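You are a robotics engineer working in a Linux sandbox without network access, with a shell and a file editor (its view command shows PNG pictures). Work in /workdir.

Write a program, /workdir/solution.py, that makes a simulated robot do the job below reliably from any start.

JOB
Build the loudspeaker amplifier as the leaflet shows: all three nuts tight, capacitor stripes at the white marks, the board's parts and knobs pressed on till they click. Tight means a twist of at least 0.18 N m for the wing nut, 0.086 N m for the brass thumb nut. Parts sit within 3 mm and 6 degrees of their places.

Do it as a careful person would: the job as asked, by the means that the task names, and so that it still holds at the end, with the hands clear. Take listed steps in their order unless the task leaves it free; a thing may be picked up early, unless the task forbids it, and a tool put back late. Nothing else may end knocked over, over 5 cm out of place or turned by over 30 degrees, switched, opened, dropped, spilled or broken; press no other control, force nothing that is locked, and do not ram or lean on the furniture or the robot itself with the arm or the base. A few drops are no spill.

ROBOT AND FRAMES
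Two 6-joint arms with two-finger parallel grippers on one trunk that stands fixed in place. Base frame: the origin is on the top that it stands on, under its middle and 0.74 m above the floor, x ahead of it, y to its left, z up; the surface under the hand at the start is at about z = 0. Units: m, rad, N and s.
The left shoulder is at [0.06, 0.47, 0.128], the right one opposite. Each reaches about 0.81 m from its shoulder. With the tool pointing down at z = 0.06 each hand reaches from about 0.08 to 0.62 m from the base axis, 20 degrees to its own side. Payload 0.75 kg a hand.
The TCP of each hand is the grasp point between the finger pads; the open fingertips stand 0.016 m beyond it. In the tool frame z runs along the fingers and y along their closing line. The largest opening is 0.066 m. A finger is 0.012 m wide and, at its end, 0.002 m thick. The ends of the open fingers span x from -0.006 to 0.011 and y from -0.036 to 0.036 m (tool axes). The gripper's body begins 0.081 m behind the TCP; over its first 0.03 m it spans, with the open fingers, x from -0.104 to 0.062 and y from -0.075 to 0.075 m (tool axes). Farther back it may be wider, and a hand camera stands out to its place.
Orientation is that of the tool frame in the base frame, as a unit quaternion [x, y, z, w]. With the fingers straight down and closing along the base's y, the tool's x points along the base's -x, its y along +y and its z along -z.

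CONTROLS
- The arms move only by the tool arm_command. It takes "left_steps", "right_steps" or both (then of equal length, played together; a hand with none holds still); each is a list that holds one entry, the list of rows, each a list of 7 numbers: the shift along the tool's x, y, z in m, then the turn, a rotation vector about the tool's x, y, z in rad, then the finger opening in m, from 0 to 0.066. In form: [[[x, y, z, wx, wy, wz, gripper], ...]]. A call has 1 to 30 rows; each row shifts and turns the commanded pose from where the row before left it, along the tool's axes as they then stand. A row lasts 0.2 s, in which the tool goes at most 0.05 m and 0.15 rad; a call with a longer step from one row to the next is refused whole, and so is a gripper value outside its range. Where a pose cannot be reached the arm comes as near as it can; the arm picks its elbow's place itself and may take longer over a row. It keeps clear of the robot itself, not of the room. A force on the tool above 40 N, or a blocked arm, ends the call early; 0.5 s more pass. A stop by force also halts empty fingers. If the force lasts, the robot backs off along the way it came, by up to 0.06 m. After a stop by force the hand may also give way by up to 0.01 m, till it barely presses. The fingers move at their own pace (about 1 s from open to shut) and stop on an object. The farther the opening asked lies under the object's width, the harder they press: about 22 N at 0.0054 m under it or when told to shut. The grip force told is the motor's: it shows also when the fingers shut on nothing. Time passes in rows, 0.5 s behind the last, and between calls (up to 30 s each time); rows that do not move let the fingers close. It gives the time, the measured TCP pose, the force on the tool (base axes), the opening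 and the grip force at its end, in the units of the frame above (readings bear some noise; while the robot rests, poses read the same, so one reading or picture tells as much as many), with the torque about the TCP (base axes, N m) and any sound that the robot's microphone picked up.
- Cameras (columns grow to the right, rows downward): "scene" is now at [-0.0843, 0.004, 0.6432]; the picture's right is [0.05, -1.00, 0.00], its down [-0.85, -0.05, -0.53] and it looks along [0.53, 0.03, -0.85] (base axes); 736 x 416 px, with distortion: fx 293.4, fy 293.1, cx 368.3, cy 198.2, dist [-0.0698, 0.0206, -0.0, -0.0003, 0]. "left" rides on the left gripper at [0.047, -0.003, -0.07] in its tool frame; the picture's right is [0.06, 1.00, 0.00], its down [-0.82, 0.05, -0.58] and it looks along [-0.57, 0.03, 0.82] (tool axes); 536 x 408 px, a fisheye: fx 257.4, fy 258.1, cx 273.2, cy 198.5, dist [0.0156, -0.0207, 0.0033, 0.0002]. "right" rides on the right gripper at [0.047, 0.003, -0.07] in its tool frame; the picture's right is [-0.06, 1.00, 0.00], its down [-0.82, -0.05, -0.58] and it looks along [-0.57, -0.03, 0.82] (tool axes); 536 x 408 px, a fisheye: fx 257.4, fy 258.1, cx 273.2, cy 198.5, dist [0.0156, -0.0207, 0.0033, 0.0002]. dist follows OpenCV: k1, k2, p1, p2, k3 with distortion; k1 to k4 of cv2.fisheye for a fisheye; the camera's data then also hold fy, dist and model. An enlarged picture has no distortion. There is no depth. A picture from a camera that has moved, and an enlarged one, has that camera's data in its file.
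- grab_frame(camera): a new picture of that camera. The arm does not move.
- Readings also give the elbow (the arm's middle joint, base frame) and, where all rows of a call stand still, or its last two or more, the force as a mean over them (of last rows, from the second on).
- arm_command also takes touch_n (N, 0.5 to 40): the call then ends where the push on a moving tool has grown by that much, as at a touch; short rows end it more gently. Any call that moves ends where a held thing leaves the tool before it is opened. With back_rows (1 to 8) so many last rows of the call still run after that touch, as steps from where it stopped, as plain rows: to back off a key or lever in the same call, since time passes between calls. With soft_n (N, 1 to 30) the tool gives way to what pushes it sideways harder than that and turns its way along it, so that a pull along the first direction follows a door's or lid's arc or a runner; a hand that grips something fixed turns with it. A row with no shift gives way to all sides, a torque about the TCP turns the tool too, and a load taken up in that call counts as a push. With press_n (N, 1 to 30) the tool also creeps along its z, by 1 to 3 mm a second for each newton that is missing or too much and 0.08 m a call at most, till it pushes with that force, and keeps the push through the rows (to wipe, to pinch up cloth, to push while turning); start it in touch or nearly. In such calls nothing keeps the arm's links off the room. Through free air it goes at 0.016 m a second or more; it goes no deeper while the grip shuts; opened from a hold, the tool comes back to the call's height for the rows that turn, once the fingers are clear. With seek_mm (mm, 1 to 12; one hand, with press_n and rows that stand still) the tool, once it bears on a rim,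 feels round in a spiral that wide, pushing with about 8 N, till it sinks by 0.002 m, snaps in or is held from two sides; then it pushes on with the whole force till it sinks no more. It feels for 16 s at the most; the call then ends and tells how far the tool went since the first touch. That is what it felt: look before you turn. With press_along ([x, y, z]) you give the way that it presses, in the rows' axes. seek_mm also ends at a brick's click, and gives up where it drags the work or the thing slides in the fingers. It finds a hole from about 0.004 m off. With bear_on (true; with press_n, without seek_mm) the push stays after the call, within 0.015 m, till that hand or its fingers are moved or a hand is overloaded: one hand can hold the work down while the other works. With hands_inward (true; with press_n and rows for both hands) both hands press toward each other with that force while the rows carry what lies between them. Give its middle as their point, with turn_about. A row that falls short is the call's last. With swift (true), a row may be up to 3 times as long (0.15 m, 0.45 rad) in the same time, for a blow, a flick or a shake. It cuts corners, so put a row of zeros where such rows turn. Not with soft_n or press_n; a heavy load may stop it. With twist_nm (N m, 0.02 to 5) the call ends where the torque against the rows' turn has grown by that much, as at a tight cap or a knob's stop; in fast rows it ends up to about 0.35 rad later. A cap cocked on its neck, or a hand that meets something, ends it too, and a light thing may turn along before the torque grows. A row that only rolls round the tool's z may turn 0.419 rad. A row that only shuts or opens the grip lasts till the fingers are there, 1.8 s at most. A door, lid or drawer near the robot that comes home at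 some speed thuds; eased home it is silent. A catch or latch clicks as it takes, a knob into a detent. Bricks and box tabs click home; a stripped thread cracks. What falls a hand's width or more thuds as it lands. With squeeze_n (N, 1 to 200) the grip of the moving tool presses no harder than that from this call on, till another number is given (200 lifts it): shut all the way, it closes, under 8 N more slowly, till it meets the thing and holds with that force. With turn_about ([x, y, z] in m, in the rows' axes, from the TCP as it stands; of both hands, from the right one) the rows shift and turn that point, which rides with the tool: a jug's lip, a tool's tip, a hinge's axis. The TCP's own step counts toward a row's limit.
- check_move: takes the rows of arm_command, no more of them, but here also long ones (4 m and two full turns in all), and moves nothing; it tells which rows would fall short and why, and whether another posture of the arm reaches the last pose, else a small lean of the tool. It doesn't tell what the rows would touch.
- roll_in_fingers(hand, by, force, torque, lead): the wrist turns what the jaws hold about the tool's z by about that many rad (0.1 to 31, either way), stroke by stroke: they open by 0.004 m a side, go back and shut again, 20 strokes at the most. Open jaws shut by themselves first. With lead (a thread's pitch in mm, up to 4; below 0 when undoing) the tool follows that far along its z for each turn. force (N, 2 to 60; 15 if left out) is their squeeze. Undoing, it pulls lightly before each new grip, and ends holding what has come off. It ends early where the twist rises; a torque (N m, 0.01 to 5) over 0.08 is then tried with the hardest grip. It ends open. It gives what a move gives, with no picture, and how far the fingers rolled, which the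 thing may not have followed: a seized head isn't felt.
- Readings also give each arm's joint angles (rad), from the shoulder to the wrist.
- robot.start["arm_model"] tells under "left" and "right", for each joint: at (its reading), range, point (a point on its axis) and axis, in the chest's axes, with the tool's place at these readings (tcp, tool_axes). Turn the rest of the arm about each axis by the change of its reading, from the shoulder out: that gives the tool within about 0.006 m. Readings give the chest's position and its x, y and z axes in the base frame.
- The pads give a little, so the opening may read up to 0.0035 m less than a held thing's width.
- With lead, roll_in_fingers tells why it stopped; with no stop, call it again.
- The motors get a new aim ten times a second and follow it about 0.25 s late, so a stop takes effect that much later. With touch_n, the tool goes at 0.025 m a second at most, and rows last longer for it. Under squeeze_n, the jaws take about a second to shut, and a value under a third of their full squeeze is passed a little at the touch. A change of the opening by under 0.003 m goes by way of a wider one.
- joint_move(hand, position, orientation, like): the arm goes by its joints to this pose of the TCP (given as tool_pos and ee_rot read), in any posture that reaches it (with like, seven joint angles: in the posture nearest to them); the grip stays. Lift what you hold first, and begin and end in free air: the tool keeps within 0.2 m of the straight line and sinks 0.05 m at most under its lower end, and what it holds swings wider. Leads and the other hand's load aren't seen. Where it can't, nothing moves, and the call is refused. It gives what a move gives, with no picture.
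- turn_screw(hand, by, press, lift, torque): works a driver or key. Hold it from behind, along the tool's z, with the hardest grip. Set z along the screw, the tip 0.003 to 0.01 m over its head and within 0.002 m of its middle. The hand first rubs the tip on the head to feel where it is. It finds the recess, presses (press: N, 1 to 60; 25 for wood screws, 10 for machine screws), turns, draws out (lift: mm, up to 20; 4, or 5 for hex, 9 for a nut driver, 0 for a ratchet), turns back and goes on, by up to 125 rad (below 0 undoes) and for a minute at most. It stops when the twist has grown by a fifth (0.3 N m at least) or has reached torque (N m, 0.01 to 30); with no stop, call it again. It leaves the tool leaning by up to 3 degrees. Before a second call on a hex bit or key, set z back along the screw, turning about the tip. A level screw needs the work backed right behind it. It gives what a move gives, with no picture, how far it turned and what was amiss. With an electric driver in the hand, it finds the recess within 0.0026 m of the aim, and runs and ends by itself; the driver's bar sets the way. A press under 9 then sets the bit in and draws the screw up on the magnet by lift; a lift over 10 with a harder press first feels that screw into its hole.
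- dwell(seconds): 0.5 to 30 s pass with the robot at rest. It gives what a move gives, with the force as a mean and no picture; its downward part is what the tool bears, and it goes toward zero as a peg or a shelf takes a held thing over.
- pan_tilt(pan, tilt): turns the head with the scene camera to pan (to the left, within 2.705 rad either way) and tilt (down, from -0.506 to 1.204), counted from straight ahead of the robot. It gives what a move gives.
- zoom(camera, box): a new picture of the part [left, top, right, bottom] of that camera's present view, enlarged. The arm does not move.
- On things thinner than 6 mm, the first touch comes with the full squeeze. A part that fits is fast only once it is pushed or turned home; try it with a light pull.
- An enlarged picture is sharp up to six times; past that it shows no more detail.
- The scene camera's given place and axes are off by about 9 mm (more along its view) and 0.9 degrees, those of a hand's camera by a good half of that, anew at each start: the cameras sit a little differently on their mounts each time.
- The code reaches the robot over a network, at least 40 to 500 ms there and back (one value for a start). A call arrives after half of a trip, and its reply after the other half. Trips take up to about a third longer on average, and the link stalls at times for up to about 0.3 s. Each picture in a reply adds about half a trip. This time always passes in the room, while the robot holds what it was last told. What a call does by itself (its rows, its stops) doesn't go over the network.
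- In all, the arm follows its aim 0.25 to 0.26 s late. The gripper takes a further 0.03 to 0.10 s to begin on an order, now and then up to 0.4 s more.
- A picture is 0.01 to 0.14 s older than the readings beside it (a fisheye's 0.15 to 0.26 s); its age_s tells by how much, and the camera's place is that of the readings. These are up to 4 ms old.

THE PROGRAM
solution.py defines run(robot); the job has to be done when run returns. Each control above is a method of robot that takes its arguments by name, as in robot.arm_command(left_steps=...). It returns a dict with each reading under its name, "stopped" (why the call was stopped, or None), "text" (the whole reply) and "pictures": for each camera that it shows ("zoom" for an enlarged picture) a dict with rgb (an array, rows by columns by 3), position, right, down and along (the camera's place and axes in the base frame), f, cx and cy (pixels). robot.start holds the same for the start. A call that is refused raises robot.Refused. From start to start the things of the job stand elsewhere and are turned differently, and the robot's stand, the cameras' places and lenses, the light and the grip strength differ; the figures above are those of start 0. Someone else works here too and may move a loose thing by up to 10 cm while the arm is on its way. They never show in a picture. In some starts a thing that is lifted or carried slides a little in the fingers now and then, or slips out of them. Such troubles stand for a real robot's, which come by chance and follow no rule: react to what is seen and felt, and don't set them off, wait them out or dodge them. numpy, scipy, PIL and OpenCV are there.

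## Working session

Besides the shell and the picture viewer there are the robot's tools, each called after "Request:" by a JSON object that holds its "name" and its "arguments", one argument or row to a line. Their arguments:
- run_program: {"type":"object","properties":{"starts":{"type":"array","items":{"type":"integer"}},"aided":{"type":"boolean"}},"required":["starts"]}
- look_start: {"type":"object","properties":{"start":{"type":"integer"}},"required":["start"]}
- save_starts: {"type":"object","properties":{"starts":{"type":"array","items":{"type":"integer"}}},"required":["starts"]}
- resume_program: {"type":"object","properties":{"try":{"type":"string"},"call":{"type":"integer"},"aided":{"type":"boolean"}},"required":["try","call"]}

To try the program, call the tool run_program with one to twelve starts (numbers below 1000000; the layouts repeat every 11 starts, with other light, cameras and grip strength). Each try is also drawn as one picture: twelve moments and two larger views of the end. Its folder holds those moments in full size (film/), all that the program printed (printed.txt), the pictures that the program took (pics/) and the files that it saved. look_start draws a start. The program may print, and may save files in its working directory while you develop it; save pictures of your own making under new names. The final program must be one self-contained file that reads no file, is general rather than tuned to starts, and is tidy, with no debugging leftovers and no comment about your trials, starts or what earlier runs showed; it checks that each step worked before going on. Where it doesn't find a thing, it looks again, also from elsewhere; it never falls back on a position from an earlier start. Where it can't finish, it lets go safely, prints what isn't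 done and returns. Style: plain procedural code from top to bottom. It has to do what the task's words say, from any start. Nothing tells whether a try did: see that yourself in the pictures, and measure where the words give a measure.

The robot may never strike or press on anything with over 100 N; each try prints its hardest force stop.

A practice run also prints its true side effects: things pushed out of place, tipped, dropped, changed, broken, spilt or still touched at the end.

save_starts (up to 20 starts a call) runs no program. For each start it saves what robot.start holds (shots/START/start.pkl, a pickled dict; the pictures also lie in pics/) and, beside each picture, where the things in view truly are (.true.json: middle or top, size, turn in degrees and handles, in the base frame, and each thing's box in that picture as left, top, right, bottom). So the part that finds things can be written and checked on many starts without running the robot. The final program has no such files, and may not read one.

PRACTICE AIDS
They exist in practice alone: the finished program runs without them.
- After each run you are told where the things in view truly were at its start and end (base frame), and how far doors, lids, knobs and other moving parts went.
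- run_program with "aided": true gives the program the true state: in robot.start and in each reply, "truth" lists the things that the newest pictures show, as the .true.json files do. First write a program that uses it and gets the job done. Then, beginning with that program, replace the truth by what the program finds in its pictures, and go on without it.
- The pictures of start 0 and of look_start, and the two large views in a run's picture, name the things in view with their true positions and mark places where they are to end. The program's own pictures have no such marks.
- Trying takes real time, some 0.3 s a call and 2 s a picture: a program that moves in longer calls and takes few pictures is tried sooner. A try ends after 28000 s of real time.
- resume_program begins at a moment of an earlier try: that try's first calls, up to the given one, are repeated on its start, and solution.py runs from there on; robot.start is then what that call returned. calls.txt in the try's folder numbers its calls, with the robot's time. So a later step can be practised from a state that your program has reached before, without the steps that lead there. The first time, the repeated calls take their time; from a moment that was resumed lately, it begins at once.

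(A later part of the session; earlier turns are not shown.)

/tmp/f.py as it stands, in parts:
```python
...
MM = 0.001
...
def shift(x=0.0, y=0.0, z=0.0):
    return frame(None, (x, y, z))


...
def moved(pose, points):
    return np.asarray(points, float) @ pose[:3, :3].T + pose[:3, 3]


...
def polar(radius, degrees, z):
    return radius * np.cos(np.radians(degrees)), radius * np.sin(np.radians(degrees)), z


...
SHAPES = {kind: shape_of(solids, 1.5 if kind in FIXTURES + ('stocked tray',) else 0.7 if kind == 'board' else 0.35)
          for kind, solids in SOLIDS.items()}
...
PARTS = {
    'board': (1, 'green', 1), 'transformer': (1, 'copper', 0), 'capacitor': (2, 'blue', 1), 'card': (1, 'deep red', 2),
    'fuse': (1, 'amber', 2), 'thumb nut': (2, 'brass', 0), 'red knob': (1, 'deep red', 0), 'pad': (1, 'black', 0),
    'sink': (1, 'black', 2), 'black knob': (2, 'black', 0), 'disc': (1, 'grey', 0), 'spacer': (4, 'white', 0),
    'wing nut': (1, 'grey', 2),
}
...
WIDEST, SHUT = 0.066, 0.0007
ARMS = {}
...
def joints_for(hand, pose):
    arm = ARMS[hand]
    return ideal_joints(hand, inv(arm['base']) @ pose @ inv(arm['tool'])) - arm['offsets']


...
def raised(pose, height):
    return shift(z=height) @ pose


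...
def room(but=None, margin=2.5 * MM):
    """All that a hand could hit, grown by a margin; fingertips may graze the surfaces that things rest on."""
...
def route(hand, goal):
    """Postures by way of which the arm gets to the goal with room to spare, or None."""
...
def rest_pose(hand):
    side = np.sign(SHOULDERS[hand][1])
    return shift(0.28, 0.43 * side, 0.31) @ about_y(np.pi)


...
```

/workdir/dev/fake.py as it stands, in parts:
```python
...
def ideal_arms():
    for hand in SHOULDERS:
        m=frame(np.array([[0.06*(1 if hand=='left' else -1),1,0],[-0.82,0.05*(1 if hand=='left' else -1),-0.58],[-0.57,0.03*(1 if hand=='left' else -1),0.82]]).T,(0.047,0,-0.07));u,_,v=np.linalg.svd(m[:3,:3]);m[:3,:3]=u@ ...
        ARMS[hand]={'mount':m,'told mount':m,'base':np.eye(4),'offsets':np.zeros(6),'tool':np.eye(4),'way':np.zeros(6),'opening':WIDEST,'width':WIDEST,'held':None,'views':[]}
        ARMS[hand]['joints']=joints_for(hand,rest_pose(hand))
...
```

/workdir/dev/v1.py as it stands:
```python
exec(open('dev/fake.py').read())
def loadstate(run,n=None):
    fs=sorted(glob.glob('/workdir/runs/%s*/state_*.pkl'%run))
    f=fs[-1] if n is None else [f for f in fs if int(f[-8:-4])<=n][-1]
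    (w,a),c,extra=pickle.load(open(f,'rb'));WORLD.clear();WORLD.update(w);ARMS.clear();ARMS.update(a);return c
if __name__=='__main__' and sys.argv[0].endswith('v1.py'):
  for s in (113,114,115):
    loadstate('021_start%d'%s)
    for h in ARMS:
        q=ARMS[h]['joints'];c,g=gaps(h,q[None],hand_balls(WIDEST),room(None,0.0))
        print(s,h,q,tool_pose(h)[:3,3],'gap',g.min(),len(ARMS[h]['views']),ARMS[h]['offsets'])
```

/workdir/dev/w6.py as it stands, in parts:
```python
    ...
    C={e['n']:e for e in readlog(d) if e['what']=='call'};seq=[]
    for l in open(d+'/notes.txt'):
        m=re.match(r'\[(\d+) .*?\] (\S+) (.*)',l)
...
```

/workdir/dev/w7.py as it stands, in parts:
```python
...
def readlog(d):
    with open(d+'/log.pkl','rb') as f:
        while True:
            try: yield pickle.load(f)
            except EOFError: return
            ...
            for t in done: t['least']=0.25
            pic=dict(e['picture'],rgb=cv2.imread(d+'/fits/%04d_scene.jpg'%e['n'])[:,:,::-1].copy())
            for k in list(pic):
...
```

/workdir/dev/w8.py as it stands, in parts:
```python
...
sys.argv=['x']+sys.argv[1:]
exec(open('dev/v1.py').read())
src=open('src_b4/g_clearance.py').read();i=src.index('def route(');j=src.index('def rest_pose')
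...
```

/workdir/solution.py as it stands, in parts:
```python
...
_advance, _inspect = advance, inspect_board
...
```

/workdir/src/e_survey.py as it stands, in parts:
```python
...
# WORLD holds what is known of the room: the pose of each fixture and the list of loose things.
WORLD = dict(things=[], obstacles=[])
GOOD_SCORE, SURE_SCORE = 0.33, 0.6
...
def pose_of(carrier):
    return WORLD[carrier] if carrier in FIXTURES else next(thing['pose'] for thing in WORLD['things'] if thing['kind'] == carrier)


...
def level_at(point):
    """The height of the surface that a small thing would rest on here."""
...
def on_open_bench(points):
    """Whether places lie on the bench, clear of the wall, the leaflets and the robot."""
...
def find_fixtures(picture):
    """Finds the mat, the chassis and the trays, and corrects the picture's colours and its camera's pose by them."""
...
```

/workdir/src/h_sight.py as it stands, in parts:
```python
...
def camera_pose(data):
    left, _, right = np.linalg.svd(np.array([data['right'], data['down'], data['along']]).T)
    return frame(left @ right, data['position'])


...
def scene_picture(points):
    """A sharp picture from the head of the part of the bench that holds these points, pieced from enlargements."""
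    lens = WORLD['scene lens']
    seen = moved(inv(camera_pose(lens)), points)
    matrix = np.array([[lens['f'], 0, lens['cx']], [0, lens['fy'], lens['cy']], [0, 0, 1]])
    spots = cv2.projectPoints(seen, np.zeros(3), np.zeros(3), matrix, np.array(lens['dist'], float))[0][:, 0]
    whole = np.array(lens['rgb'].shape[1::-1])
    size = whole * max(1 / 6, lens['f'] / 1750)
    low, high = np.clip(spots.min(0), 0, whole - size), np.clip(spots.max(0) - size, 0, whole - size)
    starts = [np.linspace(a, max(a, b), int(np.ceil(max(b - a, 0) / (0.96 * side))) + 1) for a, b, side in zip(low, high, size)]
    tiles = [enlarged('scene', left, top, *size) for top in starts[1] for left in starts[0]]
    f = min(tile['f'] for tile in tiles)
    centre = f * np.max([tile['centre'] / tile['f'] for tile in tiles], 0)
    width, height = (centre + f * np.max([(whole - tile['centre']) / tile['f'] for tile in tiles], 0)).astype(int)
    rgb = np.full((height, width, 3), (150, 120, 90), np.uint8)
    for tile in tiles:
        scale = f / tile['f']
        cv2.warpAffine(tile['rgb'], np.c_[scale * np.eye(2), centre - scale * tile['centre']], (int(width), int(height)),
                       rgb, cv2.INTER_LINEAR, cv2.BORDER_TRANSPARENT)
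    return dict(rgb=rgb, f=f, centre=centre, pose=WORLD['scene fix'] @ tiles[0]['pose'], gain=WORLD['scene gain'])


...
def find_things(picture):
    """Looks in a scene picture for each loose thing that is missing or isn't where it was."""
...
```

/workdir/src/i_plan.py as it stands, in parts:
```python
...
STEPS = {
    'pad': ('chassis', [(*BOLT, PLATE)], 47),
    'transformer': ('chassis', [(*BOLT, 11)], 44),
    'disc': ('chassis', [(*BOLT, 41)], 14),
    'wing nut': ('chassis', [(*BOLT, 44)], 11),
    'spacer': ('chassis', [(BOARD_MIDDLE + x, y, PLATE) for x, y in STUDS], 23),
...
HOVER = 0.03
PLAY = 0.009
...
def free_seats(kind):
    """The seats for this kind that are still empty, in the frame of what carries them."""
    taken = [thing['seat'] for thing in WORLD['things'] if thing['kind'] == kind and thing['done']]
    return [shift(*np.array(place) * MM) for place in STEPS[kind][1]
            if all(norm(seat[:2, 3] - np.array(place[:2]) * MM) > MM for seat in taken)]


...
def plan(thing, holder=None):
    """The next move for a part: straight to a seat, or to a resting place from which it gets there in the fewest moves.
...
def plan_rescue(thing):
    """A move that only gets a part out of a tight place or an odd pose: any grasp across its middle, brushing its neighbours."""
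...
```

```bash
cd /workdir && cat runs/026_start157/pics/006_zoom.json | tr -d ' \n' | cut -c1-420; echo; cat > dev/w9.py <<'EOF'
import sys,json
S=[int(a) for a in sys.argv[1:]];sys.argv=['x']
exec(open('dev/v1.py').read())
def stream(d):
    with open(d+'/log.pkl','rb') as f:
        while True:
            try: yield pickle.load(f)
            except EOFError: return
def data_of(f):
    j=json.load(open(f[:-4]+'.json'));j['rgb']=cv2.imread(f)[:,:,::-1].copy();return j
def finds(): return ' '.join('%s%s'%(n[1][:5],[x for x in sorted(n[3],reverse=True) if x>0.3]) for n in NOTES if n[0]=='find').replace('0.','.').replace(', ',' ')
for s in S:
    d='/workdir/runs/026_start%d'%s;loadstate('026_start%d'%s,100);old=[(t['kind'],t['pose']) for t in WORLD['things']];lens=WORLD['scene lens']
    tiles=iter(sorted(glob.glob(d+'/pics/*_zoom.png')))
    def enlarged(*a):
        j=data_of(next(tiles));return dict(rgb=j['rgb'],f=j['f'],centre=np.array([j['cx'],j['cy']])-0.5,pose=camera_pose(j))
    WORLD.clear();WORLD.update({'things':[],'misses':[],'obstacles':[],'scene lens':lens,'scene fix':np.eye(4),'scene gain':np.full(3,1/255,np.float32)});ideal_arms();t0=time.time()
    m=scene_picture([(x,y,0) for x in (-0.05,0.3,0.66) for y in (-0.42,0.58)]);ok=find_fixtures(m)
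    WORLD['things']=[dict(kind=kind,pose=None,last=None,seat=None,done=False,fumbles=0,tries=0) for kind in PARTS for _ in range(PARTS[kind][0])]
    NOTES.clear();find_things(m)
    bad=[t['kind'] for t in WORLD['things'] if t['pose'] is None or min(norm((t['pose']-p)[:3,3]) for k,p in old if k==t['kind'] and p is not None)>0.004]
    print(s,ok,'%.0fs'%(time.time()-t0),'spots',sum(n[2] for n in NOTES if n[0]=='find'),'was',sum(int(l.split('[')[1].split()[-1]) for l in open(d+'/notes.txt').read().split('\n')[:30] if '] find ' in l),bad,finds(),flush=True)
    for e in stream(d):
        if e['what']=='scene' and (s!=157 or e['n']<520) and (s!=159 or e['n']<1000):
            w,a=e['state'];WORLD.update(w);ARMS.update(a);NOTES.clear()
            pic={k:v for k,v in e['picture'].items() if k in('f','centre','pose','gain')};pic['rgb']=cv2.imread(d+'/fits/%04d_scene.jpg'%e['n'])[:,:,::-1].copy()
            find_things(pic);print('   ',e['n'],finds(),[n[3] for n in NOTES if n[0]=='found'],flush=True)
EOF
export OMP_NUM_THREADS=1 OPENBLAS_NUM_THREADS=1; (python3 dev/w9.py 157 158 159 160 161 162 > /tmp/a.txt 2>&1 & python3 dev/w9.py 163 164 166 167 168 176 > /tmp/b.txt 2>&1; wait); cut -c1-290 /tmp/a.txt /tmp/b.txt
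```

```text
{"position":[-0.0833,-0.0002,0.6441],"right":[-0.0017,-1.0,0.0],"down":[-0.8409,0.0014,-0.5412],"along":[0.5412,-0.0009,-0.8409],"f":1589.3,"cx":1642.1,"cy":490.0,"age_s":0.028}

157 True 18s spots 88 was 81 [] board[.77] trans[.79] capac[.68 .65] card[.78] fuse[.71] thumb[.75 .7] red k[.88] pad[.87] sink[.65] black[.91 .9 .63 .34] disc[.63] space[.86 .78 .77 .67] wing [.59 .34]
    359 space[.76 .37 .31] [[array([ 0.596, -0.357, -0.   ])]]
    458 space[.77] [[array([ 0.596, -0.357, -0.   ])]]
    510 space[.76 .36] [[array([ 0.596, -0.357, -0.   ])]]
158 True 16s spots 83 was 71 [] board[.74] trans[.73] capac[.76 .71] card[.77] fuse[.8] thumb[.7 .68] red k[.89] pad[.84] sink[.39] black[.91 .87 .59 .47 .36] disc[.77] space[.84 .75 .74 .69 .37 .34 .33 .32 .31] wing [.78 .35]
    588 board[.72] [[array([0.082, 0.274, 0.014])]]
159 True 18s spots 90 was 83 [] board[.56] trans[.75] capac[.71 .7] card[.79] fuse[.83] thumb[.74 .72] red k[.9] pad[.89] sink[.63] black[.93 .89 .61 .33 .31 .31] disc[.78] space[.71 .69 .68 .57 .33 .31] wing [.58]
    112 pad[.92] [[array([ 0.443,  0.183, -0.   ])]]
160 True 20s spots 88 was 76 [] board[.67] trans[.76] capac[.69 .68] card[.78] fuse[.76] thumb[.72 .71] red k[.87] pad[.81] sink[.73 .49] black[.94 .94 .63 .52 .35] disc[.69] space[.78 .72 .58 .53 .31] wing [.59]
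    184 wing [.58 .34 .32] [[array([ 0.177, -0.283,  0.   ])]]
161 True 19s spots 95 was 88 [] board[.75] trans[.67] capac[.69 .53] card[.77] fuse[.86] thumb[.74 .69] red k[.88] pad[.84] sink[.54] black[.93 .9 .54 .34] disc[.64] space[.77 .72 .71 .66 .33 .31] wing [.6 .32]
    1024 black[.9 .56 .37 .35] [[array([ 0.363, -0.281,  0.014])]]
162 True 19s spots 94 was 82 ['pad'] board[.7] trans[.73] capac[.72 .67] card[.73] fuse[.57] thumb[.7 .66] red k[.69] pad[.81] sink[.58] black[.92 .74 .59 .5 .35] disc[.67] space[.68 .66 .64 .49 .32 .31] wing [.77 .33 .33 .31]
    965 sink[.57] [[array([ 0.136, -0.2  ,  0.007])]]
163 True 18s spots 90 was 84 [] board[.67] trans[.76] capac[.79 .68] card[.84] fuse[.77] thumb[.7 .67] red k[.92] pad[.89] sink[.8] black[.93 .91 .56 .37 .36 .35] disc[.69] space[.81 .81 .73 .65 .37] wing [.56 .32]
    898 capac[.64] [[array([ 0.165, -0.053,  0.006])]]
164 True 20s spots 101 was 92 [] board[.75] trans[.73] capac[.65 .65] card[.77] fuse[.76] thumb[.7 .62] red k[.88] pad[.84] sink[.62] black[.92 .91 .57 .39 .33 .33] disc[.65] space[.87 .82 .74 .73 .41] wing [.58 .31]
166 True 19s spots 88 was 73 [] board[.7] trans[.74] capac[.75 .73] card[.78] fuse[.81] thumb[.75 .73] red k[.78] pad[.88] sink[.65] black[.94 .87 .69 .58] disc[.7] space[.86 .76 .68 .68 .36 .34] wing [.81]
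    851 sink[.43 .32] [[]]
167 True 16s spots 80 was 67 [] board[.71] trans[.73] capac[.77 .71] card[.7] fuse[.7] thumb[.73 .68] red k[.84] pad[.86] sink[.66] black[.91 .86 .34] disc[.68] space[.78 .69 .66 .62 .33 .31] wing [.67]
168 True 18s spots 82 was 76 [] board[.76] trans[.77] capac[.64 .59] card[.76] fuse[.71] thumb[.71 .65] red k[.87] pad[.81] sink[.62 .34] black[.92 .91 .57 .39 .33] disc[.72] space[.79 .68 .68 .59 .37 .34 .32] wing [.57]
    183 wing [.56 .34 .31] [[array([ 0.095, -0.262,  0.   ])]]
176 True 16s spots 87 was 78 [] board[.7] trans[.66] capac[.85 .72] card[.78] fuse[.71] thumb[.74 .65] red k[.88] pad[.83] sink[.75] black[.95 .95 .63 .55 .37] disc[.71] space[.8 .7 .62 .58 .37 .34 .32] wing [.76 .31]
    1029 card[.64] [[array([ 0.404, -0.144,  0.017])]]
    1106 fuse[.71] [[array([ 0.37 , -0.311,  0.002])]]
```

```bash
cd /workdir && cat > dev/w10.py <<'EOF'
import sys
S=[int(a) for a in sys.argv[2:]];N=int(sys.argv[1]);sys.argv=['x']
exec(open('dev/v1.py').read())
rng=np.random.default_rng(1)
def tilt(T): return int(round(np.degrees(np.arcsin(T[2,0]))))
def is_free(t,pose):
    sh=SHAPES[t['kind']];pts=moved(pose,sh['point'][::max(1,len(sh['point'])//150)]);lv=level_at(moved(t['pose'],sh['centre']))
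    if t['kind']!='board' and any(abs(level_at(p)-lv)>MM for p in pts[::5]): return False
    if t['kind']=='board' and max(level_at(p) for p in pts[::3])>pts[:,2].min()+0.004: return False
    sp=room(t,2*MM);pts=pts+[0,0,0.002]
    away=np.maximum((np.einsum('spc,nc->nsp',sp['normal'],pts)-sp['offset']).max(2),norm(pts[:,None,:2]-sp['middle'][:,:2],axis=2)-sp['radius'])
    return away.min()>0 and pts[:,0].min()>-0.07
tot={};bad={}
for s in S:
    fs=sorted(glob.glob('/workdir/runs/026_start%d/state_*.pkl'%s));loadstate('026_start%d'%s,int(fs[0][-8:-4]))
    for h in ARMS: ARMS[h]['joints']=joints_for(h,rest_pose(h))
    for kind in STEPS:
        while free_seats(kind):
            t=[t for t in WORLD['things'] if t['kind']==kind and not t['done']][0];p0=t['pose'];n=0
            for _ in range(6*N):
                if n>=N or kind in('pad','disc'): break
                a=rng.uniform(0,360);p=shift(*polar(rng.uniform(0.04,0.1),a,0))@p0;t['pose']=p0
                if not is_free(t,p): continue
                n+=1;t['pose']=p;c=moved(p,SHAPES[kind]['centre']);why=''
                if not on_open_bench(c): why+=' MASK'
                m=plan(t)
                if np.isinf(m['cost']):
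                    m=plan_rescue(t);why+=' noplan rescue %.1f'%m['cost']
                if np.isfinite(m['cost']):
                    h=m['hand'];ARMS[h]['opening']=min(m['width']+2*PLAY,WIDEST)
                    if route(h,joints_for(h,raised(m['start']@m['hold'],HOVER))) is None: why+=' NOROUTE'
                tot[kind]=tot.get(kind,0)+1
                if why: bad[kind]=bad.get(kind,0)+1;print(s%11,kind,c[:2].round(3),why,flush=True)
            t.update(done=True,seat=free_seats(kind)[0]);t['pose']=pose_of(STEPS[kind][0])@t['seat'] if kind!='board' else WORLD['chassis']@t['seat']
print({k:(bad.get(k,0),v) for k,v in tot.items()})
EOF
export OMP_NUM_THREADS=1 OPENBLAS_NUM_THREADS=1; time (python3 dev/w10.py 6 157 158 159 160 161 > /tmp/a.txt 2>&1 & python3 dev/w10.py 6 162 163 164 166 167 176 > /tmp/b.txt 2>&1; wait); cut -c1-290 /tmp/a.txt /tmp/b.txt
```

```text
3 fuse [ 0.203 -0.237]  noplan rescue 2.0
5 sink [ 0.44  -0.251]  noplan rescue 3.8
6 spacer [0.161 0.234]  noplan rescue 2.5
{'transformer': (0, 30), 'wing nut': (0, 30), 'spacer': (1, 120), 'thumb nut': (0, 58), 'capacitor': (0, 48), 'sink': (1, 30), 'fuse': (1, 30), 'red knob': (0, 30), 'black knob': (0, 60), 'board': (0, 24)}
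10 fuse [ 0.565 -0.158]  noplan rescue 1.9
2 spacer [ 0.401 -0.089]  noplan rescue 1.3
0 fuse [ 0.407 -0.288]  noplan rescue 1.8
{'transformer': (0, 34), 'wing nut': (0, 36), 'spacer': (1, 144), 'board': (0, 25), 'thumb nut': (0, 72), 'capacitor': (0, 42), 'sink': (0, 36), 'fuse': (2, 36), 'red knob': (0, 36), 'black knob': (0, 72)}
real	1m23.186s
user	2m35.903s
sys	0m2.768s
```

```bash
cd /workdir && python3 dev/strip.py solution.py && sed -n 1,22p solution.py && grep -n "#" solution.py | grep -v "# ------" | cut -c1-170; grep -n "open(\|pickle\|import os\|note\b\|note_\|DBG\|snap(" solution.py; awk 'length>150' solution.py | wc -l
```

```text
undefined []
unused []
2313 lines; longest 160
twice []
"""Builds the loudspeaker amplifier from the loose parts on the bench.

Poses are 4x4 matrices in the base frame, in metres. Part drawings are in millimetres.
"""
import cv2
import numpy as np
from numpy.linalg import inv, norm
from scipy.optimize import least_squares
from scipy.spatial.transform import Rotation

MM = 0.001
UP = np.array([0.0, 0.0, 1.0])


# ---------------------------------------------------------------- geometry

def rotation(vector):
    return cv2.Rodrigues(np.asarray(vector, float))[0]


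def rotation_vector(pose):
    return cv2.Rodrigues(np.ascontiguousarray(pose[:3, :3]))[0].ravel()
79:# Hue (degrees), saturation and brightness ranges of each paint in a white-balanced picture.
103:# An end face has a paint of its own, so that its rim counts as an edge.
227:# Places on the chassis and on the board; a seat is where the underside of a part's body ends up.
275:# The loose things in the order of search: how many, the paint that gives them away, and in how many
276:# ways they fit their seat (0: turned any way).
533:# WORLD holds what is known of the room: the pose of each fixture and the list of loose things.
536:# How far from where it was last a thing is looked for on top of others, or leaning on them.
1545:# In the leaflet's order: what carries the part, its seats there, and how far above a seat it meets its guide (mm).
1562:# Where the pads hold a part, its widths for closing lines spaced evenly round it, and how low the fingertips may reach (mm).
1578:# For each nut: its thread's pitch (mm), the turn of a stroke (rad), and two readings of the twist (N m, with the wrist's
1579:# friction): the one to stop at, and the least that shows it tight when the fingers slip on it before that.
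1581:# Where the offers of a part to a bolt or stud aim in turn (mm outwards, and sideways): a blocked arm drifts outwards.
1583:# After so many fumbles in one grip, the hand feels for the guide.
1766:# How far a held part may be from where it is thought to be.
2184:# What ends a step early: a check that fails, or a picture or pose that nothing can be reckoned from.
1
```

```bash
cd /workdir && rm -rf src_b6 && cp -r src src_b6 && cp solution.py final_b6.py
python3 - <<'EOF'
import cv2,glob,numpy as np
ims=[]
for s in (158,160,161,162,163,164,166,167,168,176):
    f=sorted(glob.glob('/workdir/runs/026_start%d/pics/*_zoom.png'%s),key=lambda f:int(f.split('/')[-1].split('_')[0]))
    f=sorted(glob.glob('/workdir/runs/026_start%d/fits/*_inspect.jpg'%s))[-1]
    im=cv2.imread(f);k=min(380/im.shape[1],300/im.shape[0]);im=cv2.resize(im,None,fx=k,fy=k,interpolation=cv2.INTER_AREA)
    c=np.zeros((300,380,3),'u1');c[:im.shape[0],:im.shape[1]]=im;ims.append(c)
ims+=[ims[0]*0]*2
cv2.imwrite('/workdir/pics/a.png',np.vstack([np.hstack(ims[i:i+4]) for i in (0,4,8)]))
EOF
```

```text
(no output)
```

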